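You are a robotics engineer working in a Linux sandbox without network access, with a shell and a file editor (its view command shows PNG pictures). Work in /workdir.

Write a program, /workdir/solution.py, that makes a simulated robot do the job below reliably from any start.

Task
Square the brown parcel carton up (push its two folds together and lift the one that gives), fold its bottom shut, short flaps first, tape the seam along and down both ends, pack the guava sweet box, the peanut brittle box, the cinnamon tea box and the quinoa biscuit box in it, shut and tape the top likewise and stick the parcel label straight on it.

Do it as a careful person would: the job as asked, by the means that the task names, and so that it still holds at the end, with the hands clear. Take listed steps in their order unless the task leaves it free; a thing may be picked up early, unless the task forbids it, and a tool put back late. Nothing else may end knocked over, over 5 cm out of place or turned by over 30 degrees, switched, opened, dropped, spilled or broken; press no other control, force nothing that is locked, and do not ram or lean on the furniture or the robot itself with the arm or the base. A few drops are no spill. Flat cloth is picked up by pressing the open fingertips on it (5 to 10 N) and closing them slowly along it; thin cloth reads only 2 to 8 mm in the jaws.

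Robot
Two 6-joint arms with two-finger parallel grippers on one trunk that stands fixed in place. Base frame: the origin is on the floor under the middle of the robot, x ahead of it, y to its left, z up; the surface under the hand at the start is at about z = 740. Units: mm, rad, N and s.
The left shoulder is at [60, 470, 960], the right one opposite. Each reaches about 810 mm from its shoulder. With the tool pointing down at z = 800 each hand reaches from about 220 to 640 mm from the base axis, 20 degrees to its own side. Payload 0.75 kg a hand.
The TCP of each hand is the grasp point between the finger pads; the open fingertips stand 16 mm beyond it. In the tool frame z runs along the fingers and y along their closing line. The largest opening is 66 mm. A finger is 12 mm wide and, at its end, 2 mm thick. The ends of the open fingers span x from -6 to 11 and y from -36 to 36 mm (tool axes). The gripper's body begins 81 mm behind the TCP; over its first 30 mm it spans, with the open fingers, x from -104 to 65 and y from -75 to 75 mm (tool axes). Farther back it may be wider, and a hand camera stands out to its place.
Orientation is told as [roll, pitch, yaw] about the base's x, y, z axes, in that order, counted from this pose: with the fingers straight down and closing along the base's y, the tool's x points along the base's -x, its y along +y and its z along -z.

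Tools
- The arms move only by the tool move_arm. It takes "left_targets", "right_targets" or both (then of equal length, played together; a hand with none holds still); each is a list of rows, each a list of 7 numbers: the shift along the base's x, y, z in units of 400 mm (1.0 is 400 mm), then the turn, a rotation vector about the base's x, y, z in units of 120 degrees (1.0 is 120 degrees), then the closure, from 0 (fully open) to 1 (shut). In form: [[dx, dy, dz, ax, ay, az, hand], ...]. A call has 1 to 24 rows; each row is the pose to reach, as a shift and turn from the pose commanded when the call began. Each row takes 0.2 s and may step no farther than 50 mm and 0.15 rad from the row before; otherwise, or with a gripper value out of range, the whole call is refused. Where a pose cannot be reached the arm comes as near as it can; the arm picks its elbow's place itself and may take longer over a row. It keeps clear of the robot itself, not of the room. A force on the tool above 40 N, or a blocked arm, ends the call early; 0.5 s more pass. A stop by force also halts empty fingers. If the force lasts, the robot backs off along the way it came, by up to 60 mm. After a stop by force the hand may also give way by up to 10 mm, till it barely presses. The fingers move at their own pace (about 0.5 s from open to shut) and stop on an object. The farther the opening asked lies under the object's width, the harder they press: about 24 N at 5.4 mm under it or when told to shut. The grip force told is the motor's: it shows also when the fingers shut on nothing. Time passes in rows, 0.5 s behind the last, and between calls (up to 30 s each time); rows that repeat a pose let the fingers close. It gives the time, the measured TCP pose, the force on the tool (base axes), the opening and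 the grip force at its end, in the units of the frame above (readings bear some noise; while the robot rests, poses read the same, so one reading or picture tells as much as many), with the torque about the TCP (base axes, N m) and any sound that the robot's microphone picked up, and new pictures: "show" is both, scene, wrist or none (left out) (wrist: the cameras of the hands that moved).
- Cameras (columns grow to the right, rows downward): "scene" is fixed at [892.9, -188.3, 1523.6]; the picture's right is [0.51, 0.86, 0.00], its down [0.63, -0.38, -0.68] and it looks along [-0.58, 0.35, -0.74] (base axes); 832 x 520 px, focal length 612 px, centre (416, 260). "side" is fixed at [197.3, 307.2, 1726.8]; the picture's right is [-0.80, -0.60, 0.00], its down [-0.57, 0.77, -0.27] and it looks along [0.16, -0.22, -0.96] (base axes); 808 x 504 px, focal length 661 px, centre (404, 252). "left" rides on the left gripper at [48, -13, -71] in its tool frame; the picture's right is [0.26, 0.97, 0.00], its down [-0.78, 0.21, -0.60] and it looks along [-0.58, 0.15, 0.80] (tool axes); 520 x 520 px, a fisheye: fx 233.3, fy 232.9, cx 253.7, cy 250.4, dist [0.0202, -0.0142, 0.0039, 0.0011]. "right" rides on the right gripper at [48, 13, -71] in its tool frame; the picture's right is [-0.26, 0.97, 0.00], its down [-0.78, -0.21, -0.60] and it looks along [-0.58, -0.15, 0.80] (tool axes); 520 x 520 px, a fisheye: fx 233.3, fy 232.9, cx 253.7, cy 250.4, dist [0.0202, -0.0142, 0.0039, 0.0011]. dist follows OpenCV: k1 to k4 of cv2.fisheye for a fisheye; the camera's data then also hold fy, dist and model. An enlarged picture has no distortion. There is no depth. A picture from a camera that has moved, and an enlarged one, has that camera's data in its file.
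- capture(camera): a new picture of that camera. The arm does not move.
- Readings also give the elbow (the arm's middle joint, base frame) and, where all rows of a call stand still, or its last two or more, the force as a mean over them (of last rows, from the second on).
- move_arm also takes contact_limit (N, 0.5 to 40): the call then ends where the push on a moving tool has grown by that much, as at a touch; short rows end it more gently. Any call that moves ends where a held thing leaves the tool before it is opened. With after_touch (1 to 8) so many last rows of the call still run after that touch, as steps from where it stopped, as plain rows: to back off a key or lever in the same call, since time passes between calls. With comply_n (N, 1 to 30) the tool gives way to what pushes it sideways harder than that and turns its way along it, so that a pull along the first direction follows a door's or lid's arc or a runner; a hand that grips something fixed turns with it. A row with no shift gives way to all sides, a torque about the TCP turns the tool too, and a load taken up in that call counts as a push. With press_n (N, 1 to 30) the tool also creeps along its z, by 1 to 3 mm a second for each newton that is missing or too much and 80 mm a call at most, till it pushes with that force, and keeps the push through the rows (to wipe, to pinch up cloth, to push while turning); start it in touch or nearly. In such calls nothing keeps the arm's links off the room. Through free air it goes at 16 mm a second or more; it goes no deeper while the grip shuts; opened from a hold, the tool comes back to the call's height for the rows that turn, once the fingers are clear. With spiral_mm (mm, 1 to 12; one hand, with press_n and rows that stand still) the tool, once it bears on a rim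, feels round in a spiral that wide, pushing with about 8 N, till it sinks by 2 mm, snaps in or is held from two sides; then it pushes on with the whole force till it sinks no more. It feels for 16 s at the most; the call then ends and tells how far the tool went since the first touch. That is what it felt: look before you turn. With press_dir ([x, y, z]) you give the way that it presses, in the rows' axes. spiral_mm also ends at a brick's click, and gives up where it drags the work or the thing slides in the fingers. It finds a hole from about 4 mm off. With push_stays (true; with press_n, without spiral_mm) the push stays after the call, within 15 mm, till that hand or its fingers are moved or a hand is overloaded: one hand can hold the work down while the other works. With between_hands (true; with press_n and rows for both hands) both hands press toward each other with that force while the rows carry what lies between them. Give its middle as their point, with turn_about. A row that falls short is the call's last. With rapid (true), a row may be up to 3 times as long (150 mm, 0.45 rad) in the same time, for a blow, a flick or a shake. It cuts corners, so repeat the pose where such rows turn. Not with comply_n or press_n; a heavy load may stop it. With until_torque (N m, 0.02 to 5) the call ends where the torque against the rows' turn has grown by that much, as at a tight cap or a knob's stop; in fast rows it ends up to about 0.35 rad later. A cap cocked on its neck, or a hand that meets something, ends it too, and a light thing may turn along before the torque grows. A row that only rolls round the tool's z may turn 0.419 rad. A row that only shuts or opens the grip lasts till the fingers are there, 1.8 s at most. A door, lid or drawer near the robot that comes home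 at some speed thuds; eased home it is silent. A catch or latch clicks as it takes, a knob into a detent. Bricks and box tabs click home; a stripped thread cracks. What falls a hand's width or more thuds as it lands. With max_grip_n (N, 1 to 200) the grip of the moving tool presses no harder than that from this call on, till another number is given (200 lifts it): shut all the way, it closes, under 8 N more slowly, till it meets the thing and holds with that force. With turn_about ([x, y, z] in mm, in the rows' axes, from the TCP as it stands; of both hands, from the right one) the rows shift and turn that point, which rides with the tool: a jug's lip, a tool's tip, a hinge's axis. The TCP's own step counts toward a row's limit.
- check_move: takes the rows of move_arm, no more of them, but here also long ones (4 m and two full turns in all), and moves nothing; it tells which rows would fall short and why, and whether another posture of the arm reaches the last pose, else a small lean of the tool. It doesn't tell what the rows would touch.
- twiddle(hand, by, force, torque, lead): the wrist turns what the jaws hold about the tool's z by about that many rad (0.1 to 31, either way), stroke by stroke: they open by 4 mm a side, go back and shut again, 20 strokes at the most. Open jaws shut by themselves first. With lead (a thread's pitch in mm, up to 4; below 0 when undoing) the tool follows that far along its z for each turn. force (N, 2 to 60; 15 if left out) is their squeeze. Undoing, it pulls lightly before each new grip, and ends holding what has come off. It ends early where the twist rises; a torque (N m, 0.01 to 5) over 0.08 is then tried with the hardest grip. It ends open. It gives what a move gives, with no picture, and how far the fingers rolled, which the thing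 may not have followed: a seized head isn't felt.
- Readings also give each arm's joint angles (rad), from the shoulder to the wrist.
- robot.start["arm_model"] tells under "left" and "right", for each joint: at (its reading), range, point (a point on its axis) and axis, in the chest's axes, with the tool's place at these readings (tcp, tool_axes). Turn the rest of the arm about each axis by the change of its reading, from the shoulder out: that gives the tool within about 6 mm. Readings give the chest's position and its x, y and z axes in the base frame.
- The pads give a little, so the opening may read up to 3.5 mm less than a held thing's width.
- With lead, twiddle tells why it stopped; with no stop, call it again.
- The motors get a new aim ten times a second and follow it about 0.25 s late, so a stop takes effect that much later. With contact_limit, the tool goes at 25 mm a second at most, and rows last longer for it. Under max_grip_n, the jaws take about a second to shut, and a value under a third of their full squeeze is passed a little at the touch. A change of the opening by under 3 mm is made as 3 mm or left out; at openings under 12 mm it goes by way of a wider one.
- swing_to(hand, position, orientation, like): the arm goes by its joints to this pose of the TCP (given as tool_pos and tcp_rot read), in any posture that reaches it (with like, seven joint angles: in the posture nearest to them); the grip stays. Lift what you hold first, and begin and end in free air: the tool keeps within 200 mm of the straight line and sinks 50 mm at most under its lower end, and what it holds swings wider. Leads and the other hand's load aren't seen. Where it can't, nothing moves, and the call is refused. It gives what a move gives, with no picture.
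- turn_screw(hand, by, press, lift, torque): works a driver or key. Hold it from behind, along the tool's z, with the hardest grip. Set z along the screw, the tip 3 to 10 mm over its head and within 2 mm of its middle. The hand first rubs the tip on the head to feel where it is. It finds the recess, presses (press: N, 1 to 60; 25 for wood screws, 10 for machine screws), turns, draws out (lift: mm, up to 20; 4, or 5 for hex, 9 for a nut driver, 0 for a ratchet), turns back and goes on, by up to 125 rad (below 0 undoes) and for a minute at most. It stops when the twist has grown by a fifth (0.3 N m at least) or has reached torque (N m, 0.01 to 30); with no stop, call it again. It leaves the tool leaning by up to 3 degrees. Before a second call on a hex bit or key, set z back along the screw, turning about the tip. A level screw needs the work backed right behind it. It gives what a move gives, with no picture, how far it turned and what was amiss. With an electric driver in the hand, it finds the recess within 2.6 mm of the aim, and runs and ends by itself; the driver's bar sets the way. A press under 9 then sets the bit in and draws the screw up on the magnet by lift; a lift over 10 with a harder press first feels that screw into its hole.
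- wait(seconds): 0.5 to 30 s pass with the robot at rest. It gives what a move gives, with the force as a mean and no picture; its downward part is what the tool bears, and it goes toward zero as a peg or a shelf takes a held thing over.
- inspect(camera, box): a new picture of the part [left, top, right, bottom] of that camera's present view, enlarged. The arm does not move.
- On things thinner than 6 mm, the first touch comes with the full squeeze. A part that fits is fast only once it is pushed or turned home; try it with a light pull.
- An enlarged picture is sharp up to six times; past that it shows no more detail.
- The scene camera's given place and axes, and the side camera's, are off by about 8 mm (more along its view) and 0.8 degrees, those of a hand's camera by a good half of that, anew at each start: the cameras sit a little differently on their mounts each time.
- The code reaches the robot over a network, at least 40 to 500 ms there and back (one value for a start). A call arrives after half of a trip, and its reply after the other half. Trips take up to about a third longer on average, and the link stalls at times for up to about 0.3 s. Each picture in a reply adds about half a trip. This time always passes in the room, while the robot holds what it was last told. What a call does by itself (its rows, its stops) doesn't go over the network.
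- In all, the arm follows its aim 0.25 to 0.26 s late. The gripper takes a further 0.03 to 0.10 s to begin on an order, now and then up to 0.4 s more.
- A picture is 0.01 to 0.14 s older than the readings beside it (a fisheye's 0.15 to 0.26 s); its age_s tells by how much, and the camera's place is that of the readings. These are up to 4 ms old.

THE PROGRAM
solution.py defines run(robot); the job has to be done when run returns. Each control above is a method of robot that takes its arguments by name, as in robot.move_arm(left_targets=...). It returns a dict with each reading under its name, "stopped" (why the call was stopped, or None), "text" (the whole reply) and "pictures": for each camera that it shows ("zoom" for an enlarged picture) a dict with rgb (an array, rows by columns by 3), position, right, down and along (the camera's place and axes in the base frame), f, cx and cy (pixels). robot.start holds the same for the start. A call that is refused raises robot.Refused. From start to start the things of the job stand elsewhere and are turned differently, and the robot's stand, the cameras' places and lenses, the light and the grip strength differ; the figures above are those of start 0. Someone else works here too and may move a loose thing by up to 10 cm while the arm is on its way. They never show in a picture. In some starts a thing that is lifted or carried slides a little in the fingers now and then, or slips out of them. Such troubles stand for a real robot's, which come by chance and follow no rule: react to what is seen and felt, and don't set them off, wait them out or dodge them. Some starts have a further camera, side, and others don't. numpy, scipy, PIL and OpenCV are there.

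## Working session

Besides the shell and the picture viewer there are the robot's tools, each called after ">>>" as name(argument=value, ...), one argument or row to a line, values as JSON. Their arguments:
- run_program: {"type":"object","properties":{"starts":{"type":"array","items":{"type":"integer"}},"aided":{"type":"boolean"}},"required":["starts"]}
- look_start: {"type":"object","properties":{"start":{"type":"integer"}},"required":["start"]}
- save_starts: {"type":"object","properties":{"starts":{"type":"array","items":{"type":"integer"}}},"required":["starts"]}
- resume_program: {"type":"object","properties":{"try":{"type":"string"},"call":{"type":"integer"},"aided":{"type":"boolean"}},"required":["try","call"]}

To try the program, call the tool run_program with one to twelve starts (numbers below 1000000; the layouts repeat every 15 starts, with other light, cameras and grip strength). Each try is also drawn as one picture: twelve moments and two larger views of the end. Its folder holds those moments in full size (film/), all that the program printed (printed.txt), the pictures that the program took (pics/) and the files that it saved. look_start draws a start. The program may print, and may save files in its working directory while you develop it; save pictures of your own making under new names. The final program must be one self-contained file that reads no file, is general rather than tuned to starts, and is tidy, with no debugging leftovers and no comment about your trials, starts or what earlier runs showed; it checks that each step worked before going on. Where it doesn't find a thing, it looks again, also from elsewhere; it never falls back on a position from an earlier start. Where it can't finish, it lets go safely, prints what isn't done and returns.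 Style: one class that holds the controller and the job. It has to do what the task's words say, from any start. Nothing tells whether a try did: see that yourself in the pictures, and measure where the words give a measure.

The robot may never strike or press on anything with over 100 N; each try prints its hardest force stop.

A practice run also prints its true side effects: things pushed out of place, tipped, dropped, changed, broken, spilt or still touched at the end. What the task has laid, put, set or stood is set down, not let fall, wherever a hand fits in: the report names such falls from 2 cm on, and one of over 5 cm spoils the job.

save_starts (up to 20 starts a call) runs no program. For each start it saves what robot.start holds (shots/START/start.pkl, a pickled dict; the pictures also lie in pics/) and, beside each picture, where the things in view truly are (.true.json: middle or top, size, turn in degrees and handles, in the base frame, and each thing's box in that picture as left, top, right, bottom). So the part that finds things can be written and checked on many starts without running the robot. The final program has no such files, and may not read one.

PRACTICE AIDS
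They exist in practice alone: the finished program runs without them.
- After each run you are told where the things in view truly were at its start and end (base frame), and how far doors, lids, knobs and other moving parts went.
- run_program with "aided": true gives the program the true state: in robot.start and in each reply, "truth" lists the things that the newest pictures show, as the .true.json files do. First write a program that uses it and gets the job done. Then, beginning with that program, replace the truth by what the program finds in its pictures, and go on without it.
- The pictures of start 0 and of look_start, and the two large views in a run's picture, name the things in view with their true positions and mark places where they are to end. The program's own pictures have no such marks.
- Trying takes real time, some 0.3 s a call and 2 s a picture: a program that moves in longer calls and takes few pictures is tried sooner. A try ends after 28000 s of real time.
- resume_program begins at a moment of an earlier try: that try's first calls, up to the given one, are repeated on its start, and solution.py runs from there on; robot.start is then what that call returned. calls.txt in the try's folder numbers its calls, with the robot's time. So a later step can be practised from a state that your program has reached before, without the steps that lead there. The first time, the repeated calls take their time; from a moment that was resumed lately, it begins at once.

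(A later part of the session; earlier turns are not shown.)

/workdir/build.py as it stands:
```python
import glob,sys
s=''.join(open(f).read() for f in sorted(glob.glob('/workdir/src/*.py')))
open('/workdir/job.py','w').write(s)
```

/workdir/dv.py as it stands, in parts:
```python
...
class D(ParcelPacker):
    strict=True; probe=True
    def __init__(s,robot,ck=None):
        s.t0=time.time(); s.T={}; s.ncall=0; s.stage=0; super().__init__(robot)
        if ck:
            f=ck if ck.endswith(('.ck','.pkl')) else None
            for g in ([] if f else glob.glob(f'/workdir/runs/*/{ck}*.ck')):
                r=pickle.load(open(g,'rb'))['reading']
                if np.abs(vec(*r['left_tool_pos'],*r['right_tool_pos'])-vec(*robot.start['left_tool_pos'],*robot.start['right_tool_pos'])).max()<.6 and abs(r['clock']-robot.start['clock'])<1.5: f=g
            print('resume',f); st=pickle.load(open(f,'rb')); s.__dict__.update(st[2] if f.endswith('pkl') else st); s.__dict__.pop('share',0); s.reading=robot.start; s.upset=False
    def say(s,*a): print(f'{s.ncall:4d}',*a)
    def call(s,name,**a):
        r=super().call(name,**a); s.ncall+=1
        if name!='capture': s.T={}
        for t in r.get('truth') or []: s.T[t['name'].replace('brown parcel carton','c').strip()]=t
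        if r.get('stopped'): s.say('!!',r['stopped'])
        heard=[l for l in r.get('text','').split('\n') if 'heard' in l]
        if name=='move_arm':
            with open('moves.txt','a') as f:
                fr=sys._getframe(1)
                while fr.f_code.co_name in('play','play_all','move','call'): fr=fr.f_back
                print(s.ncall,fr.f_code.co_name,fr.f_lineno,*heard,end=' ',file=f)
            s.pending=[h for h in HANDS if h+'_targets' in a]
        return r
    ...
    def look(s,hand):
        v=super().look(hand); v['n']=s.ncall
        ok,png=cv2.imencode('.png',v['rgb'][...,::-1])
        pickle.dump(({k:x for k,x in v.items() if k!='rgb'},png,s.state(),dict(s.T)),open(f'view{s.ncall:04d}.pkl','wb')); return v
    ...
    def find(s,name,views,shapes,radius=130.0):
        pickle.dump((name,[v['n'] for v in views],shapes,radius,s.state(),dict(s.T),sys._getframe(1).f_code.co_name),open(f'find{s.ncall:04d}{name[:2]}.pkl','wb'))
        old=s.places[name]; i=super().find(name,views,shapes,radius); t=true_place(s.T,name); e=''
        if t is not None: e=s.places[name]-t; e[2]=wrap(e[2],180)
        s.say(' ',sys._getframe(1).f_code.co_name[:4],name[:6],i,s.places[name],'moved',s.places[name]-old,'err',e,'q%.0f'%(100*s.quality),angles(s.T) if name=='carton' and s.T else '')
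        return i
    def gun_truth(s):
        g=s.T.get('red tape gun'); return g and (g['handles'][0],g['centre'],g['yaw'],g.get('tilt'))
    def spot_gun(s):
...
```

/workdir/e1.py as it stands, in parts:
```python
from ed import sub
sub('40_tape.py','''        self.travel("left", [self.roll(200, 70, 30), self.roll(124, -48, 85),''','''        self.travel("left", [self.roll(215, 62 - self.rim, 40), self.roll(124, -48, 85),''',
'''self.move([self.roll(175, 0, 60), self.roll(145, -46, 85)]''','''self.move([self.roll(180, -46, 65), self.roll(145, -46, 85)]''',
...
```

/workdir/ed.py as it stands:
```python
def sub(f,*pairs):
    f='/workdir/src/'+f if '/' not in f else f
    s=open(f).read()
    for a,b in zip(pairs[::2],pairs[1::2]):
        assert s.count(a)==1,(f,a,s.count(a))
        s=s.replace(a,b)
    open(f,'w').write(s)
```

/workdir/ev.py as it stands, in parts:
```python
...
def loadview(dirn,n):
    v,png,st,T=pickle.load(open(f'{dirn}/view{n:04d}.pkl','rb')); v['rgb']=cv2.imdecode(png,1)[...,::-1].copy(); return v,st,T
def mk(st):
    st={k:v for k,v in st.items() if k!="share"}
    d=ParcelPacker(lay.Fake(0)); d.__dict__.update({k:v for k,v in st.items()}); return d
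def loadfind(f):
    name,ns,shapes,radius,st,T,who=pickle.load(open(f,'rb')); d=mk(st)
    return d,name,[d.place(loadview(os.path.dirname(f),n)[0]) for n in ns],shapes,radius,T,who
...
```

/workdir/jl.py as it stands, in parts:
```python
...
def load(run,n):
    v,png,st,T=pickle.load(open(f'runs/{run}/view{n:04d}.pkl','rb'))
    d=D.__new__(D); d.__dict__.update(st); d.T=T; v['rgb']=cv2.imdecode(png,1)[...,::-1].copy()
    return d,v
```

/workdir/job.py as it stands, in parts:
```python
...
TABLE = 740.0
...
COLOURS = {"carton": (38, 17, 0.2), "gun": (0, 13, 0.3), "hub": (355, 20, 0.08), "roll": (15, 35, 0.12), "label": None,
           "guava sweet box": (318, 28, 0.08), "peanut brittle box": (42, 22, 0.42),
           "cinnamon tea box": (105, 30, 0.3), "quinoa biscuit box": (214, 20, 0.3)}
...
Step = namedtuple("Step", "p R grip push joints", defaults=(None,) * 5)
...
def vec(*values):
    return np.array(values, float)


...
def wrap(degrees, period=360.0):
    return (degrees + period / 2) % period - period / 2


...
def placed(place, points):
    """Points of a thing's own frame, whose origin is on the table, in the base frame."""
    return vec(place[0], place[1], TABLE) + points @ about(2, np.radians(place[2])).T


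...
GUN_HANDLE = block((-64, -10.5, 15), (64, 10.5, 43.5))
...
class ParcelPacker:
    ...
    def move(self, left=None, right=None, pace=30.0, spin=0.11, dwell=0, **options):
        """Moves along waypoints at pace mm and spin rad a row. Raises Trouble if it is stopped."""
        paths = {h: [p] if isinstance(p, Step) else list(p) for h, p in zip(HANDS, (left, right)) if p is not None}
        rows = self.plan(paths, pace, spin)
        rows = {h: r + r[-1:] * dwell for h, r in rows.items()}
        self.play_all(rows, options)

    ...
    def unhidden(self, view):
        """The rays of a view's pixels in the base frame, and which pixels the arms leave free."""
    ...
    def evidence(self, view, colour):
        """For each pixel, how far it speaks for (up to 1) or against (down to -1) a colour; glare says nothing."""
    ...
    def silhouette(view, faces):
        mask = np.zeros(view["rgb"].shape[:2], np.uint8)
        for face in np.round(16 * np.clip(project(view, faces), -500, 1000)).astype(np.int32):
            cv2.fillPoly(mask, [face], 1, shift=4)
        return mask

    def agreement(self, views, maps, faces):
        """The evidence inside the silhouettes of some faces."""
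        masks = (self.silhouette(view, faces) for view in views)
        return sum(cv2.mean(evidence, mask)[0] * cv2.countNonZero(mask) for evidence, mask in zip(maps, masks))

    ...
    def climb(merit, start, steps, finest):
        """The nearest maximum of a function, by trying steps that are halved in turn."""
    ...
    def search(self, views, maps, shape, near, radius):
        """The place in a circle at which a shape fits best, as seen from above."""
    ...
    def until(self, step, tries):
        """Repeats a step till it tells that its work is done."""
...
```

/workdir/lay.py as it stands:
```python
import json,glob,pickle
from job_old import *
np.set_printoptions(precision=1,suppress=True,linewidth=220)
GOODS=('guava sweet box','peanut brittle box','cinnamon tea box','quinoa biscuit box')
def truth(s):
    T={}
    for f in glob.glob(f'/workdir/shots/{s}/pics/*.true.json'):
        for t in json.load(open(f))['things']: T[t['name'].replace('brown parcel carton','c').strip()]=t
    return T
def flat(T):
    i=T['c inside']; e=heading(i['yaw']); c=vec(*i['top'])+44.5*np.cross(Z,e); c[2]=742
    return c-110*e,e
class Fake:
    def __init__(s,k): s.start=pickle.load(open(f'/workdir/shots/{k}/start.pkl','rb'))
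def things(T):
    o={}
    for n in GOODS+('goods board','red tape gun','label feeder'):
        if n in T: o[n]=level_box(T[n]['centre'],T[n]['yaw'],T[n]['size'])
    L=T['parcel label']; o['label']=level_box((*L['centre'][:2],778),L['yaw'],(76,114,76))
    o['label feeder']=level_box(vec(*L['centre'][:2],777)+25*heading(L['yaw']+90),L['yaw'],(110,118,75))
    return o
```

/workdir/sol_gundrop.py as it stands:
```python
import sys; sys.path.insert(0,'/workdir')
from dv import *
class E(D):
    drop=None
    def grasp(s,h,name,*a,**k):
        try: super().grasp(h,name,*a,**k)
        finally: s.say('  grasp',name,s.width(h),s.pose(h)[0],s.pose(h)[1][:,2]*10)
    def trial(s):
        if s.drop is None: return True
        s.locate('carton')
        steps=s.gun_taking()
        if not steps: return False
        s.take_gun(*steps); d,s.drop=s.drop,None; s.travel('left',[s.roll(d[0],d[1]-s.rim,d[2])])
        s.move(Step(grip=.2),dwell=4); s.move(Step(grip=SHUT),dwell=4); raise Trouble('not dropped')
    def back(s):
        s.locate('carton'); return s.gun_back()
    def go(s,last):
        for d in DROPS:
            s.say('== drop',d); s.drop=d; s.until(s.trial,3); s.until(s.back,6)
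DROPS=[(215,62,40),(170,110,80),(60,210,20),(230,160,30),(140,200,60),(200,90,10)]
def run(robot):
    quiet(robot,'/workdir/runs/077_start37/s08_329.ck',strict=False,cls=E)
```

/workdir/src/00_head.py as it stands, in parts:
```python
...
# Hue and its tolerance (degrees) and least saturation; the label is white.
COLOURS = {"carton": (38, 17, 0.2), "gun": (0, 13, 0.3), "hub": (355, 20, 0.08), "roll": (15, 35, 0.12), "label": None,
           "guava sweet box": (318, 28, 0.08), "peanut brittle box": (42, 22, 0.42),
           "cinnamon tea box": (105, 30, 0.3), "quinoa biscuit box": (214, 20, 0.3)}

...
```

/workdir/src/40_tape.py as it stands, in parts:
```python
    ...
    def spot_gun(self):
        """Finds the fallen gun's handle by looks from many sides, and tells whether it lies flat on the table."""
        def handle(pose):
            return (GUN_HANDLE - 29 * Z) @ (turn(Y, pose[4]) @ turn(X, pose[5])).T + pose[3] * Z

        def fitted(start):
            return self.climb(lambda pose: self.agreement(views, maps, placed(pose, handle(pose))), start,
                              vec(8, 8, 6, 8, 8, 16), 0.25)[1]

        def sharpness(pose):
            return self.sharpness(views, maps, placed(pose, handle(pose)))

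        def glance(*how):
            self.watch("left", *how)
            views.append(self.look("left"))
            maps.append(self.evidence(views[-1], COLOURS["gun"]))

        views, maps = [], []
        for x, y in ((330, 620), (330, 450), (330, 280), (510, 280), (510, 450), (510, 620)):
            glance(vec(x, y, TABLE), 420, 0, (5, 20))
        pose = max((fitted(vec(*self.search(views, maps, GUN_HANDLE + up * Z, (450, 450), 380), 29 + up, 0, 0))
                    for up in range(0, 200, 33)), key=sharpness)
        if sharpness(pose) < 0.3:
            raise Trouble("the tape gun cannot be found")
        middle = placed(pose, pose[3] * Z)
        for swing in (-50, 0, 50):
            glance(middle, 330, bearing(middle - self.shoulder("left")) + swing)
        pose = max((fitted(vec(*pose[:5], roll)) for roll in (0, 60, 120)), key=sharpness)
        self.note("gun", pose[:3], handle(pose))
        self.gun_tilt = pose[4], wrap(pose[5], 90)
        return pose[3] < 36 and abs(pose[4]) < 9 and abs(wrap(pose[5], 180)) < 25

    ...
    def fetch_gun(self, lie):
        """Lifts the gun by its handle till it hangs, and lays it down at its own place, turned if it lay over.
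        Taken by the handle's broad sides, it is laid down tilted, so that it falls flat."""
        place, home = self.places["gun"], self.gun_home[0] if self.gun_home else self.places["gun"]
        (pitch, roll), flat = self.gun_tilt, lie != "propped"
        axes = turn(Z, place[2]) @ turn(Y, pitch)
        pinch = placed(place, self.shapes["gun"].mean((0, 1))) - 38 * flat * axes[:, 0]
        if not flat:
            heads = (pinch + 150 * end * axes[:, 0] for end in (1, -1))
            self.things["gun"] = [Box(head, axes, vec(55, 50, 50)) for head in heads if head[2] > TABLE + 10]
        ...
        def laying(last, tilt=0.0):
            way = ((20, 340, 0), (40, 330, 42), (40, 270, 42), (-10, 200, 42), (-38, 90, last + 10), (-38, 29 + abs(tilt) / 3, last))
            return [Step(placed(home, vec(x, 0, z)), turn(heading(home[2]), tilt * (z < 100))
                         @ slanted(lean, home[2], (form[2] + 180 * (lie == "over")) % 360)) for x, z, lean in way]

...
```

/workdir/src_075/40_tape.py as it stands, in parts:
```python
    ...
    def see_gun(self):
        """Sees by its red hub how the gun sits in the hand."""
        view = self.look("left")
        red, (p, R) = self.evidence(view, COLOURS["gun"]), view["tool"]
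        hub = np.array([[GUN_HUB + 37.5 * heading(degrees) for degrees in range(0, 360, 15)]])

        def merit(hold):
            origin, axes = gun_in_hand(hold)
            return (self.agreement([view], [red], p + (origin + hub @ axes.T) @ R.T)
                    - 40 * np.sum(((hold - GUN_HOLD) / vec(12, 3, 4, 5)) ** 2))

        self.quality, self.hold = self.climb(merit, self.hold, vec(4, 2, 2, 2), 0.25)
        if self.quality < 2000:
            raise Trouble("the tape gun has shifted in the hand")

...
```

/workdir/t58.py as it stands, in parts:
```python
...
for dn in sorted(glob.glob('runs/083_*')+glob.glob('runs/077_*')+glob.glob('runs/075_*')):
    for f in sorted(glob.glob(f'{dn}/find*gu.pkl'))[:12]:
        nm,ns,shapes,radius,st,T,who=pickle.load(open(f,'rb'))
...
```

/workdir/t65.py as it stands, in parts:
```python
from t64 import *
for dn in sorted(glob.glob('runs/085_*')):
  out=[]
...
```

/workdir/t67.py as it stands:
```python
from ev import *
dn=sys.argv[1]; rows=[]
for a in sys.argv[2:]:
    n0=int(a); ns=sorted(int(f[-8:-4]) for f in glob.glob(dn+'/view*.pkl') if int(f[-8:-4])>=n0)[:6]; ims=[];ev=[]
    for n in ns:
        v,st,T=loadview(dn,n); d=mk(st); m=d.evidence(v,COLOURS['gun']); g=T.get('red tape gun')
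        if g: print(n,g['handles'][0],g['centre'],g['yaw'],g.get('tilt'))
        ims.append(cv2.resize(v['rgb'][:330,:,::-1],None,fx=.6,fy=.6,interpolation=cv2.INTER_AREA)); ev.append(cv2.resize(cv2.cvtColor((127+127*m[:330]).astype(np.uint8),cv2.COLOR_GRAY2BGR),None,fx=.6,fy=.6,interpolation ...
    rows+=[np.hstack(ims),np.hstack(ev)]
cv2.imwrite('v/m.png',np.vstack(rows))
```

View /workdir/v/m.png

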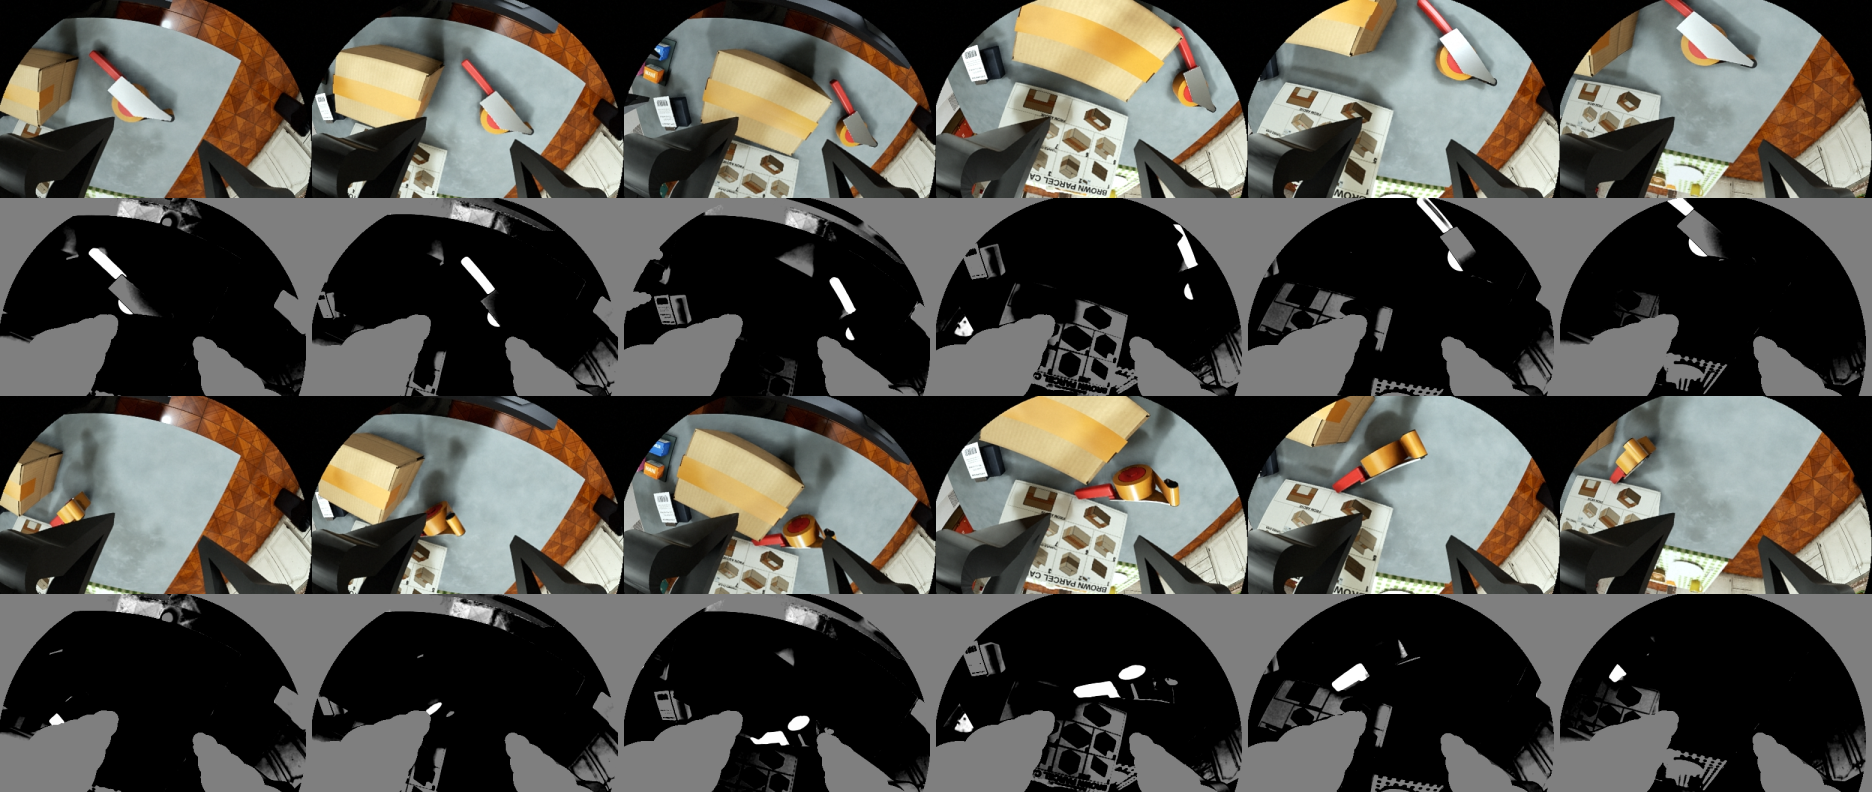

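```bash
cd /workdir && cat > t68.py <<'E'
from ev import *
def hsv(d,view):
    rgb=cv2.GaussianBlur(view["rgb"].astype(np.float32),(0,0),0.7); cast=1+(d.tint[view["hand"]]-1)*np.clip((255-rgb)/90,0,1)
    h=cv2.cvtColor((rgb/cast).astype(np.float32),cv2.COLOR_RGB2HSV); h[...,0]=wrap(h[...,0]); return h
for dn in sorted(glob.glob('runs/085_*'))+['runs/088_start37']:
    f=sorted(glob.glob(dn+'/find*gu.pkl')); f=[x for x in f if pickle.load(open(x,'rb'))[0]=='gun' and pickle.load(open(x,'rb'))[-1]=='locate'][0]
    d,name,views,shapes,radius,T,who=loadfind(f); d.find('gun',views,shapes); v=views[0]; H=hsv(d,v)
    m=cv2.erode(d.silhouette(v,placed(d.places['gun'],GUN_HANDLE)),np.ones((5,5)))>0
    rays,free=d.unhidden(v); hit=v['p']+rays*((TABLE-v['p'][2])/np.minimum(rays[...,2],-1e-3))[...,None]
    fl=free&((hit[...,1]>830)|(hit[...,0]<215))&(rays[...,2]<-.5)
    print(dn[-2:],'hue',np.percentile(H[m][:,0],[3,50,97]),'sat',100*np.percentile(H[m][:,1],[3,20,50]),'| floor',fl.sum(),np.percentile(H[fl&(H[...,1]>.3)][:,0],[1,5,50]) if fl.sum()>500 else '')
E
python3 t68.py
```

```text
54 hue [0.4 3.4 4.3] sat [16.5 45.6 63. ] | floor 2844 [-1.1  6.7 20.9]
55 hue [-1.3  3.   4.1] sat [38.  49.2 58.9] | floor 5178 [-13.2  -2.   20.5]
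56 hue [2.1 2.9 3.5] sat [32.  59.1 71. ] | floor 8875 [ 1.9  7.5 20.2]
57 hue [0.8 3.6 4.6] sat [23.7 45.  61.5] | floor 4239 [-5.7  0.5 20.8]
58 hue [-3.2  2.7  3.5] sat [27.4 49.8 67.4] | floor 2450 [ 2.2 11.7 20.6]
59 hue [2.1 3.7 5.1] sat [20.1 44.6 57.2] | floor 4071 [-3.2  2.5 20. ]
60 hue [1.  2.5 3.1] sat [28.7 54.3 65. ] | floor 6571 [-6.2  1.1 19.5]
61 hue [0.4 2.8 3.7] sat [38.5 57.8 66. ] | floor 7572 [-6.5  3.2 20.4]
62 hue [-8.1  2.6  3.5] sat [21.4 45.9 59.3] | floor 5477 [-18.1 -10.9  20.4]
63 hue [-6.8  3.2  4.1] sat [27.1 44.6 57.2] | floor 4736 [-12.3  -6.3  20.2]
64 hue [1.2 2.9 3.5] sat [30.6 54.9 66.7] | floor 7108 [-9.1 -0.4 20.1]
65 hue [2.4 3.8 4.8] sat [33.8 54.3 61.8] | floor 12899 [ 4.6 19.1 22.2]
37 hue [-1.7  3.2  4.2] sat [23.2 49.2 62.4] | floor 6484 [-3.8  4.7 20.9]
```

```bash
cd /workdir && python3 - <<'E'
from ed import sub
sub('40_tape.py','''            views.append(self.look("left"))
            maps.append(self.evidence(views[-1], COLOURS["gun"]))
''','''            view = self.look("left")
            rays, (x, _, z) = self.unhidden(view)[0], view["p"]
            on_table = x + rays[..., 0] * (z - TABLE) / np.maximum(-rays[..., 2], 1e-3) > self.table_edge
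            views.append(view)
            maps.append(self.evidence(view, COLOURS["gun"]) * on_table)
''')
sub('/workdir/sol_gundrop.py','s.move(Step(grip=.2),dwell=4);','s.move(Step(grip=0),dwell=8);')
E
python3 build.py; cat > t69.py <<'E'
from ev import *
dn=sys.argv[1]
for a in sys.argv[2:]:
    n0,cnt=map(int,(a+':6').split(':')[:2]); ns=sorted(int(f[-8:-4]) for f in glob.glob(dn+'/view*.pkl') if int(f[-8:-4])>=n0)[:cnt]
    V=[loadview(dn,n) for n in ns]; d=mk(V[0][1]); it=iter([v[0] for v in V]+[v[0] for v in V[3:6]])
    d.watch=lambda *a:None; d.look=lambda h: next(it); t=time.time()
    sh=d.sharpness; Q=[]; d.sharpness=lambda *a:(Q.append(sh(*a)),Q[-1])[1]
    try: r=d.spot_gun()
    except Trouble as e: r=e
    print(a,r,placed(d.places['gun'],d.shapes['gun'].mean((0,1))),d.places['gun'][2],vec(*getattr(d,'gun_tilt')),100*vec(*Q),'%.1fs'%(time.time()-t),[(g['handles'][0],g['yaw'],g.get('tilt')) for v in V if (g:=v[2].get('red tape gun'))][:1],d.table_edge)
E
python3 t69.py runs/088_start37 441:9 478 500 544:9 585:9 634 656 678
```

```text
441:9 True [366.  540.5 768.7] 1.3125 [-0.2 -2. ] [91.3 19.5 85.3 84.9 80.5 67.6 60.  91.3 90.5 76.9 76.1] 2.7s [([360.0, 540.0, 769.0], 1.0, 0)] 205.15682724018464
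478 False [232.  250.  880.8] -90.0 [0. 0.] [74.9 71.4 82.2 82.1 83.  55.9 62.  83.  83.  81.6 77.2] 2.4s [([360.0, 482.0, 761.0], 55.0, 176)] 205.15682724018464
500 False [222.  259.5 826.7] -90.0 [-8.2  0. ] [78.1 67.5 81.8 79.  78.8 66.5 67.5 81.8 81.8 65.8 80.7] 2.4s [([344.0, 488.0, 761.0], 54.0, 175)] 205.15682724018464
544:9 True [318.  504.5 757. ] 51.0 [-5.  0.] [84.8 82.4 84.4 83.6 81.4 65.5 74.4 84.8 65.4 63.9 64.2] 3.0s [([322.0, 497.0, 761.0], 51.0, 176)] 205.15682724018464
585:9 True [356.5 565.5 769. ] 1.3125 [ 0. -1.] [89.8 25.7 83.  81.8 81.2 62.7 67.8 89.8 89.9 75.8 75. ] 2.8s [([350.0, 565.0, 769.0], 1.0, 0)] 205.15682724018464
634 False [225.  252.  843.2] -90.0 [-3.5  0. ] [62.7 62.7 83.9 83.5 78.7 71.2 62.6 83.9 83.9 78.2 78.8] 2.6s [([605.0, 299.0, 772.0], 132.0, 90)] 205.15682724018464
656 False [232.1 248.5 884. ] -90.5625 [  0.5 -20. ] [61.7 61.  81.3 78.4 82.  79.5 62.5 82.  85.  78.7 77.9] 2.6s [([605.0, 299.0, 772.0], 132.0, 90)] 205.15682724018464
678 False [223.8 252.  864.4] -89.625 [-3.5 29. ] [61.8 57.4 81.4 84.1 84.4 64.7 61.6 84.4 82.  81.5 82.9] 2.6s [([605.0, 299.0, 772.0], 132.0, 90)] 205.15682724018464
```

```bash
cd /workdir && cat >> t68.py <<'E'
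    print('     share positive: handle/floor',*('%s %.2f/%.3f'%(c,(d.evidence(v,c)[m]>.5).mean(),(d.evidence(v,c)[fl]>0).mean()) for c in((0,13,.3),(3,7,.3),(3,7,.4),(3,6,.45))))
E
python3 t68.py | grep share; python3 - <<'E'
from ed import sub
sub('40_tape.py','''            view = self.look("left")
            rays, (x, _, z) = self.unhidden(view)[0], view["p"]
            on_table = x + rays[..., 0] * (z - TABLE) / np.maximum(-rays[..., 2], 1e-3) > self.table_edge
            views.append(view)
            maps.append(self.evidence(view, COLOURS["gun"]) * on_table)
''','''            views.append(self.look("left"))
            maps.append(self.evidence(views[-1], COLOURS["handle"]))
''')
sub('00_head.py','"gun": (0, 13, 0.3), "hub": (355, 20, 0.08), "roll": (15, 35, 0.12), "label": None,\n','"label": None,\n           "gun": (0, 13, 0.3), "handle": (3, 7, 0.38), "hub": (355, 20, 0.08), "roll": (15, 35, 0.12),\n')
E
python3 build.py;python3 t69.py runs/088_start37 441:9 478 500 544:9 585:9 634 656 678
```

```text
     share positive: handle/floor (0, 13, 0.3) 0.88/0.050 (3, 7, 0.3) 0.88/0.030 (3, 7, 0.4) 0.81/0.021 (3, 6, 0.45) 0.76/0.007
     share positive: handle/floor (0, 13, 0.3) 0.99/0.006 (3, 7, 0.3) 0.98/0.002 (3, 7, 0.4) 0.88/0.002 (3, 6, 0.45) 0.79/0.001
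     share positive: handle/floor (0, 13, 0.3) 0.96/0.008 (3, 7, 0.3) 0.96/0.003 (3, 7, 0.4) 0.93/0.003 (3, 6, 0.45) 0.90/0.002
     share positive: handle/floor (0, 13, 0.3) 0.89/0.012 (3, 7, 0.3) 0.89/0.006 (3, 7, 0.4) 0.80/0.005 (3, 6, 0.45) 0.72/0.004
     share positive: handle/floor (0, 13, 0.3) 0.92/0.007 (3, 7, 0.3) 0.92/0.002 (3, 7, 0.4) 0.84/0.002 (3, 6, 0.45) 0.80/0.002
     share positive: handle/floor (0, 13, 0.3) 0.89/0.020 (3, 7, 0.3) 0.89/0.012 (3, 7, 0.4) 0.80/0.006 (3, 6, 0.45) 0.72/0.004
     share positive: handle/floor (0, 13, 0.3) 0.94/0.012 (3, 7, 0.3) 0.94/0.003 (3, 7, 0.4) 0.88/0.002 (3, 6, 0.45) 0.84/0.001
     share positive: handle/floor (0, 13, 0.3) 0.99/0.006 (3, 7, 0.3) 0.99/0.003 (3, 7, 0.4) 0.93/0.003 (3, 6, 0.45) 0.90/0.002
     share positive: handle/floor (0, 13, 0.3) 0.90/0.009 (3, 7, 0.3) 0.90/0.002 (3, 7, 0.4) 0.81/0.002 (3, 6, 0.45) 0.75/0.002
     share positive: handle/floor (0, 13, 0.3) 0.92/0.007 (3, 7, 0.3) 0.92/0.001 (3, 7, 0.4) 0.79/0.001 (3, 6, 0.45) 0.72/0.001
     share positive: handle/floor (0, 13, 0.3) 0.95/0.006 (3, 7, 0.3) 0.95/0.004 (3, 7, 0.4) 0.89/0.003 (3, 6, 0.45) 0.86/0.002
     share positive: handle/floor (0, 13, 0.3) 0.96/0.001 (3, 7, 0.3) 0.96/0.001 (3, 7, 0.4) 0.91/0.001 (3, 6, 0.45) 0.87/0.000
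     share positive: handle/floor (0, 13, 0.3) 0.90/0.006 (3, 7, 0.3) 0.90/0.002 (3, 7, 0.4) 0.84/0.002 (3, 6, 0.45) 0.79/0.001
441:9 True [365.7 540.5 768.2] 1.5 [-0.5 -2. ] [92.4 84.2 64.6 82.  81.1 64.9 72.4 92.4 91.6 73.1 72.2] 2.6s [([360.0, 540.0, 769.0], 1.0, 0)] 205.15682724018464
478 False [211.8 260.5 793.6] -89.625 [-6.  27.5] [75.9 83.4 78.1 81.9 77.8 67.  60.3 83.4 83.3 83.8 84.3] 2.3s [([360.0, 482.0, 761.0], 55.0, 176)] 205.15682724018464
500 False [211.8 260.  794.1] -90.1875 [-3.8 38. ] [73.4 83.5 70.4 81.9 68.  79.4 60.4 83.5 83.5 83.4 83.6] 2.2s [([344.0, 488.0, 761.0], 54.0, 175)] 205.15682724018464
544:9 False [223.  254.1 833.2] -90.9375 [32.8 -5. ] [83.9 81.8 84.5 85.8 76.6 64.2 49.8 85.8 46.4 47.7 32.8] 2.6s [([322.0, 497.0, 761.0], 51.0, 176)] 205.15682724018464
585:9 True [356.  565.5 768.7] 1.125 [1. 0.] [90.5 72.  82.  81.3 75.6 80.1 55.9 90.5 91.1 71.5 71.4] 2.1s [([350.0, 565.0, 769.0], 1.0, 0)] 205.15682724018464
634 False [230.  245.3 875.2] -90.0 [-4.  0.] [65.6 64.1 70.3 83.1 81.1 74.7 62.  83.1 83.1 66.1 80.6] 2.1s [([605.0, 299.0, 772.0], 132.0, 90)] 205.15682724018464
656 False [227.  249.  856.2] -90.0 [0. 0.] [66.5 64.4 68.6 82.8 74.1 61.1 54.4 82.8 82.8 68.5 76.4] 2.4s [([605.0, 299.0, 772.0], 132.0, 90)] 205.15682724018464
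678 False [227.  249.  858.2] -90.0 [-2.  1.] [65.5 63.7 84.1 84.5 75.3 59.7 51.5 84.5 84.5 67.3 80.6] 2.5s [([605.0, 299.0, 772.0], 132.0, 90)] 205.15682724018464
```

```bash
cd /workdir && sed -i '$d' t68.py && sed -i '$d' t68.py && cat >> t68.py <<'E'
    e=d.evidence(v,(3,7,.38))>0; print(dn[-2:],'handle value',np.percentile(H[m][:,2],[3,20,50]),'floor',(fl&e).sum(),np.percentile(H[fl&e][:,2],[50,90,99]) if (fl&e).sum() else '',d.table_edge.round())
for n in (479,481,483,635,639,641,643):
    v,st,T=loadview('runs/088_start37',n); d=mk(st); H=hsv(d,v); e=d.evidence(v,(3,7,.38))>0; rays,free=d.unhidden(v); hit=v['p']+rays*((TABLE-v['p'][2])/np.minimum(rays[...,2],-1e-3))[...,None]
    for m in (e&(hit[...,0]<230),e&(hit[...,0]>230)&(hit[...,0]<650)&(hit[...,1]>200)&(hit[...,1]<700)): print(n,m.sum(),np.percentile(H[m][:,2],[5,50,95]) if m.sum() else '',end=' | ')
    print()
E
python3 t68.py
```

```text
54 handle value [152.1 215.9 248.7] floor 63 [21.8 23.3 26.6] 319.0
55 handle value [193.6 246.9 253.9] floor 9 [24.6 27.7 31.7] 367.0
56 handle value [130.  168.  247.9] floor 30 [23.5 31.8 97.5] 242.0
57 handle value [139.5 204.1 221.1] floor 24 [21.9 27.2 29.2] 341.0
58 handle value [ 79.9 161.6 181.9] floor 6 [21.5 24.5 24.6] 258.0
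59 handle value [201.7 248.5 254.3] floor 25 [23.  30.4 33.7] 287.0
60 handle value [133.6 197.6 241.2] floor 16 [ 26.1  75.6 125.8] 244.0
61 handle value [169.  221.8 251.6] floor 20 [24.1 35.7 37.8] 287.0
62 handle value [163.2 218.2 251.1] floor 13 [22.8 27.4 28.1] 242.0
63 handle value [179.4 237.9 247.3] floor 6 [23.4 26.  27.1] 315.0
64 handle value [119.9 182.1 215.2] floor 19 [24.3 52.9 62.3] 280.0
65 handle value [166.4 219.4 253.6] floor 7 [21.6 28.3 33.6] 270.0
37 handle value [139.5 191.9 230.4] floor 12 [22.9 31.3 34. ] 205.0
479 1762 [23.9 32.  42.5] | 479 1319 [ 63.6 191.4 221.2] | 
481 1352 [25.3 34.2 43. ] | 481 1287 [122.9 236.4 246. ] | 
483 1480 [21.3 31.6 43.2] | 483 1140 [ 62.4 202.  228. ] | 
635 1530 [26.3 34.4 43.8] | 635 253 [109.4 227.1 235.9] | 
639 1480 [21.3 31.6 43.9] | 639 1352 [ 63.4 119.5 224.4] | 
641 0  | 641 2055 [ 73.2 132.3 236.8] | 
643 0  | 643 1344 [ 40.6 209.2 238. ] | 
```

```bash
cd /workdir && python3 - <<'E'
from ed import sub
sub('40_tape.py','''COLOURS["handle"]))
''','''COLOURS["gun"]) * (views[-1]["rgb"][..., 0] > 65))
''')
sub('00_head.py',' "handle": (3, 7, 0.38),','')
E
python3 build.py;python3 t69.py runs/088_start37 441:9 478 500 544:9 585:9 634 656 678
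```

```text
441:9 True [365.7 540.  769.7] 1.125 [-0.8  0. ] [92.3 19.3 75.9 75.  53.7 59.9 37.8 92.3 92.5 78.7 78.2] 2.2s [([360.0, 540.0, 769.0], 1.0, 0)] 205.15682724018464
478 False [361.  485.4 759. ] 55.5 [-2. 10.] [74.7 71.7 74.  46.2 45.4 26.5 46.9 74.7 72.8 73.1 69.3] 2.0s [([360.0, 482.0, 761.0], 55.0, 176)] 205.15682724018464
500 False [347.2 491.9 759. ] 54.75 [4. 4.] [77.9 76.8 75.2 63.2 50.1 58.6 48.3 77.9 76.8 76.5 77. ] 2.0s [([344.0, 488.0, 761.0], 54.0, 175)] 205.15682724018464
544:9 True [316.2 505.2 755.7] 50.25 [-3.5  1. ] [85.5 83.2 74.8 60.8 71.4  8.7 56.5 85.5 66.9 66.9 66.9] 2.4s [([322.0, 497.0, 761.0], 51.0, 176)] 205.15682724018464
585:9 True [355.7 565.5 768. ] 0.9375 [-0.5 -1. ] [90.7 25.  75.4 61.3 44.2 58.1 44.9 90.7 91.  76.9 76.1] 2.2s [([350.0, 565.0, 769.0], 1.0, 0)] 205.15682724018464
634 False [227.  262.  860.2] -90.0 [0. 0.] [66.2 68.2 77.5 77.6 76.  66.9 30.3 77.6 77.6 10.7 38. ] 1.7s [([605.0, 299.0, 772.0], 132.0, 90)] 205.15682724018464
656 False [222.  280.  835.2] -90.0 [0. 0.] [67.2 69.9 75.9 65.7 70.5 16.6 33.6 75.9 75.9 49.7 10.8] 1.7s [([605.0, 299.0, 772.0], 132.0, 90)] 205.15682724018464
678 False [222.  280.  835.2] -90.0 [0. 0.] [66.1 66.1 75.1 74.8 47.8 58.3 48.9 75.1 75.1 45.7 48. ] 1.6s [([605.0, 299.0, 772.0], 132.0, 90)] 205.15682724018464
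```

```bash
cd /workdir && python3 - <<'E'
from ed import sub
sub('40_tape.py','''        def fitted(start):
            return self.climb(lambda pose: self.agreement(views, maps, placed(pose, handle(pose))), start,
                              vec(8, 8, 6, 8, 8, 16), 0.25)[1]

        def sharpness(pose):
            return self.sharpness(views, maps, placed(pose, handle(pose)))
''','''        def fitted(start):
            red, pose = self.climb(lambda pose: self.agreement(views, maps, placed(pose, handle(pose))), start,
                                   vec(8, 8, 6, 8, 8, 16), 0.25)
            return red * max(0, self.sharpness(views, maps, placed(pose, handle(pose)))), pose
''','''        pose = max((fitted(vec(*self.search(views, maps, GUN_HANDLE + up * Z, (450, 450), 380), 29 + up, 0, 0))
                    for up in range(0, 200, 33)), key=sharpness)
        if sharpness(pose) < 0.3:
''','''        merit, pose = max((fitted(vec(*self.search(views, maps, GUN_HANDLE + up * Z, (450, 450), 380), 29 + up, 0, 0))
                           for up in range(0, 200, 33)), key=first)
        if merit < 300:
''','''        pose = max((fitted(vec(*pose[:5], roll)) for roll in (0, 60, 120)), key=sharpness)
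''','''        pose = max((fitted(vec(*pose[:5], roll)) for roll in (0, 60, 120)), key=first)[1]
''')
sub('/workdir/t69.py',"sh=d.sharpness; Q=[]; d.sharpness=lambda *a:(Q.append(sh(*a)),Q[-1])[1]","cl=d.climb; Q=[]; d.climb=lambda *a:(r:=cl(*a),Q.append(r[0]/1e4))[0]")
E
python3 build.py;python3 t69.py runs/088_start37 441:9 478 500 544:9 585:9 634 656 678
```

```text
441:9 True [365.7 540.  769.7] 1.125 [-0.8  0. ] [ 69.7  37.8   0.    0.    0.    0.    0.  126.5 117.2 116.8] 2.5s [([360.0, 540.0, 769.0], 1.0, 0)] 205.15682724018464
478 True [359.8 480.3 767.2] 55.3125 [2. 0.] [45.  42.9  0.   0.   0.   0.   0.  63.6 62.9 61.4] 2.1s [([360.0, 482.0, 761.0], 55.0, 176)] 205.15682724018464
500 True [347.  488.  763.2] 54.75 [2. 0.] [48.6 48.1  0.   0.   0.   0.   0.  69.6 69.  69. ] 2.0s [([344.0, 488.0, 761.0], 54.0, 175)] 205.15682724018464
544:9 False [316.4 505.1 756. ] 48.9375 [ 0.8 -5.5] [43.4 42.5  0.   0.   0.   0.   0.  82.2 82.3 82.3] 2.4s [([322.0, 497.0, 761.0], 51.0, 176)] 205.15682724018464
585:9 True [355.7 565.5 768. ] 0.9375 [-0.5 -1. ] [ 66.8  39.1   0.    0.    0.    0.    0.  125.1 115.2 114.8] 2.3s [([350.0, 565.0, 769.0], 1.0, 0)] 205.15682724018464
634 False [599.8 301.6 777.6] -48.0 [ 25. -14.] [32.9 32.9  0.   0.   0.   0.   0.  58.2 59.3 59.1] 2.4s [([605.0, 299.0, 772.0], 132.0, 90)] 205.15682724018464
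656 False [597.8 303.8 780.1] -48.0 [ 24. -14.] [33.2 33.3  0.   0.   0.   0.   0.  58.8 59.7 58.9] 2.1s [([605.0, 299.0, 772.0], 132.0, 90)] 205.15682724018464
678 False [600.3 301.8 778.1] -48.75 [ 24. -20.] [32.9 32.7  0.   0.   0.   0.   0.  58.5 59.4 58.2] 2.2s [([605.0, 299.0, 772.0], 132.0, 90)] 205.15682724018464
```

```bash
cd /workdir && python3 - <<'E'
from ed import sub
sub('40_tape.py','''            return red * max(0, self.sharpness(views, maps, placed(pose, handle(pose)))), pose
''','''            likely = 1 - 0.05 * abs(np.sin(np.radians(pose[5])))
            return likely * red * max(0, self.sharpness(views, maps, placed(pose, handle(pose)))), pose
''','''(form[2] + 180 * (lie == "over")) % 360''','''(form[2] + 180 * (lie != "right")) % 360''','turned if it lay over.','turned unless it lay right.')
sub('/workdir/sol_gundrop.py',"        for d in DROPS:","        s.astray=True; s.until(s.back,6)\n        for d in DROPS:","077_start37/s08_329.ck","088_start37/view0633.pkl",
"DROPS=[(215,62,40),(170,110,80),(60,210,20),(230,160,30),(140,200,60),(200,90,10)]","DROPS=[(215,62,40),(170,110,80),(140,200,60),(200,90,10),(100,200,0)]")
sub('/workdir/dv.py',"        g=s.T.get('red tape gun'); return g and (g['handles'][0],g['centre'],g['yaw'],g.get('tilt'))","        g=s.lastgun; return g and (g['handles'][0],g['centre'],g['yaw'],g.get('tilt'))",
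"    strict=True; probe=True","    strict=True; probe=True; lastgun=None",
"        if r.get('stopped'): s.say('!!',r['stopped'])","        s.lastgun=s.T.get('red tape gun') or (None if s.holding else s.lastgun)\n        if r.get('stopped'): s.say('!!',r['stopped'][:90])")
E
python3 build.py;python3 t69.py runs/088_start37 544:9 634; cp sol_gundrop.py solution.py; ls runs/088_start37/view063*
```

```text
544:9 True [316.2 505.2 755.7] 50.25 [-3.5  1. ] [43.4 42.5  0.   0.   0.   0.   0.  82.2 82.3 82.3] 2.6s [([322.0, 497.0, 761.0], 51.0, 176)] 205.15682724018464
634 False [599.8 301.6 777.6] -48.0 [ 25. -14.] [32.9 32.9  0.   0.   0.   0.   0.  58.2 59.3 59.1] 2.4s [([605.0, 299.0, 772.0], 132.0, 90)] 205.15682724018464
runs/088_start37/view0632.pkl
runs/088_start37/view0633.pkl
runs/088_start37/view0635.pkl
runs/088_start37/view0637.pkl
runs/088_start37/view0639.pkl
```

>>> resume_program(
  try="088_start37",
  call=633,
  aided=true,
)

```text
start 37: the program ran to its end; ended at 1555 s after 122 calls; force stops 0; side effects: none; picture: runs/089_start37/film.png
truly, at the start (base frame, mm): brown parcel carton middle [376.0, 266.0, 742.0], turned -52.0 degrees; guava sweet box middle [370.0, -262.0, 768.0], turned 72.0 degrees; brown parcel carton inside top [340.0, 238.0, 818.0], turned -52.0 degrees; peanut brittle box middle [404.0, -156.0, 766.0], turned 72.0 degrees; cinnamon tea box middle [288.0, -236.0, 769.0], turned 72.0 degrees; quinoa biscuit box middle [322.0, -130.0, 767.0], turned 72.0 degrees; parcel label middle [526.0, -71.0, 815.0], turned -81.0 degrees; brown parcel carton left wall middle [354.0, 293.0, 748.0], turned to 2.0 degrees (shut 90.0, open 0.0); brown parcel carton left bottom flap middle [287.0, 241.0, 748.0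], turned to 0.0 degrees (shut 90.0, open 0.0); brown parcel carton front bottom flap middle [306.0, 211.0, 742.0], turned to 0.0 degrees (shut 90.0, open 0.0); brown parcel carton left top flap middle [420.0, 346.0, 748.0], turned to 0.0 degrees (shut 90.0, open 0.0); brown parcel carton front top flap middle [445.0, 321.0, 742.0], turned to 0.0 degrees (shut 90.0, open 0.0); brown parcel carton back wall middle [468.0, 148.0, 751.0], turned to 178.0 degrees (shut 90.0, open 0.0); brown parcel carton back bottom flap middle [399.0, 93.0, 751.0], turned to 0.0 degrees (shut 90.0, open 0.0); brown parcel carton back top flap middle [538.0, 203.0, 751.0], turned to 0.0 degrees (shut 90.0, open 0.0); goods board middle [346.0, -196.0, 744.0], turned 72.0 degrees
truly, at the end (base frame, mm): brown parcel carton middle [343.0, 276.0, 866.0], turned -101.0 degrees; guava sweet box middle [370.0, -262.0, 768.0], turned 72.0 degrees; brown parcel carton inside top [419.0, 261.0, 911.0], turned -101.0 degrees; peanut brittle box middle [404.0, -156.0, 766.0], turned 72.0 degrees; cinnamon tea box middle [288.0, -236.0, 769.0], turned 72.0 degrees; quinoa biscuit box middle [322.0, -130.0, 767.0], turned 72.0 degrees; parcel label middle [526.0, -71.0, 815.0], turned -81.0 degrees; brown parcel carton right bottom flap middle [404.0, 187.0, 910.0], turned to 94.7 degrees (shut 90.0, open 0.0); brown parcel carton right wall middle [396.0, 150.0, 866.0], turned to 88.6 degrees (shut 90.0, open 0.0); brown parcel carton front bottom flap middle [381.0, 269.0, 917.0], turned to 90.5 degrees (shut 90.0, open 0.0); brown parcel carton back bottom flap middle [456.0, 250.0, 917.0], turned to 90.6 degrees (shut 90.0, open 0.0); brown parcel carton right top flap middle [396.0, 150.0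, 782.0], turned to 0.0 degrees (shut 90.0, open 0.0); brown parcel carton back wall middle [493.0, 243.0, 866.0], turned to 91.4 degrees (shut 90.0, open 0.0); brown parcel carton left bottom flap middle [432.0, 332.0, 911.0], turned to 93.0 degrees (shut 90.0, open 0.0); brown parcel carton front top flap middle [343.0, 276.0, 778.0], turned to 0.2 degrees (shut 90.0, open 0.0); brown parcel carton left wall middle [440.0, 369.0, 866.0], turned to 88.6 degrees (shut 90.0, open 0.0)
truly, parts that move: brown parcel carton left wall turns from 90 (shut) to 0 (open) degrees: 2 at the start, 2 to 88.6 on the way, 88.6 at the end; brown parcel carton left bottom flap turns from 90 (shut) to 0 (open) degrees: 0 at the start, 0 to 93 on the way, 93 at the end; brown parcel carton front bottom flap turns from 90 (shut) to 0 (open) degrees: 0 at the start, 0 to 90.5 on the way, 90.5 at the end; brown parcel carton left top flap turns from 90 (shut) to 0 (open) degrees: 0 at the start, 0 to 0 on the way, -0 at the end; brown parcel carton front top flap turns from 90 (shut) to 0 (open) degrees: 0 at the start, -0.2 to 0.2 on the way, 0.2 at the end; brown parcel carton back wall turns from 90 (shut) to 0 (open) degrees: 178 at the start, 91.4 to 178 on the way, 91.4 at the end; brown parcel carton back bottom flap turns from 90 (shut) to 0 (open) degrees: 0 at the start, 0 to 90.6 on the way, 90.6 at the end; brown parcel carton back top flap turns from 90 (shut) to 0 (open) degrees: 0 at the start, 0 to 1.5 on the way, 1.2 at the end
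 653 TROUBLE the tape gun cannot be found [('back', 16), ('gun_back', 1514), ('gun_taking', 1493)]
 675 TROUBLE the left hand has no room at the tape gun [('back', 16), ('gun_back', 1514), ('gun_taking', 1495)]
 691 TROUBLE the tape gun cannot be found [('back', 16), ('gun_back', 1514), ('gun_taking', 1493)]
 707 TROUBLE the tape gun cannot be found [('back', 16), ('gun_back', 1514), ('gun_taking', 1493)]
 723 TROUBLE the tape gun cannot be found [('back', 16), ('gun_back', 1514), ('gun_taking', 1493)]
 739 TROUBLE the tape gun cannot be found [('back', 16), ('gun_back', 1514), ('gun_taking', 1493)]
 755 TROUBLE the tape gun cannot be found [('back', 16), ('gun_back', 1514), ('gun_taking', 1493)]
RuntimeError: the tape gun cannot be found
```

```bash
cd /workdir; grep -v TROUBLE runs/089_start37/log.txt | cut -c1-175 | sed 's/ wall .*//' | head -12; python3 t67.py runs/089_start37 638 680
```

```text
resume /workdir/runs/088_start37/view0633.pkl
 637   loca carton 0 [420.5 261.2 -12.5] moved [31.5 67.5  4.9] err [ 2.5  1.8 -1.3] q74
 641   loca carton 0 [419.8 259.8 -11.5] moved [-0.8 -1.5  1. ] err [ 1.8  0.3 -0.3] q72
 657   loca carton 0 [419.8 259.8 -11.8] moved [ 0.   0.  -0.2] err [ 1.8  0.3 -0.5] q71
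 675   spot False [800.6 629.6 791.4] 6.5625 [35. 28.] true ([934.0, 641.0, 769.0], [839.0, 633.0, 769.0], 174.0, 0)
 675   lie propped [800.5 629.8   6.6] ([934.0, 641.0, 769.0], [839.0, 633.0, 769.0], 174.0, 0)
 679   loca carton 0 [419.5 259.5 -11.6] moved [-0.2 -0.2  0.1] err [ 1.5  0.  -0.4] q71
 695   loca carton 0 [420.  260.2 -12. ] moved [ 0.5  0.8 -0.4] err [ 2.   0.8 -0.8] q72
 711   loca carton 0 [420.2 259.8 -12. ] moved [ 0.2 -0.5  0. ] err [ 2.3  0.3 -0.8] q70
 727   loca carton 0 [420.8 260.  -12. ] moved [0.5 0.2 0. ] err [ 2.8  0.5 -0.8] q74
 743   loca carton 0 [419.5 259.  -11.6] moved [-1.2 -1.   0.4] err [ 1.5 -0.5 -0.4] q71
Traceback (most recent call last):
```

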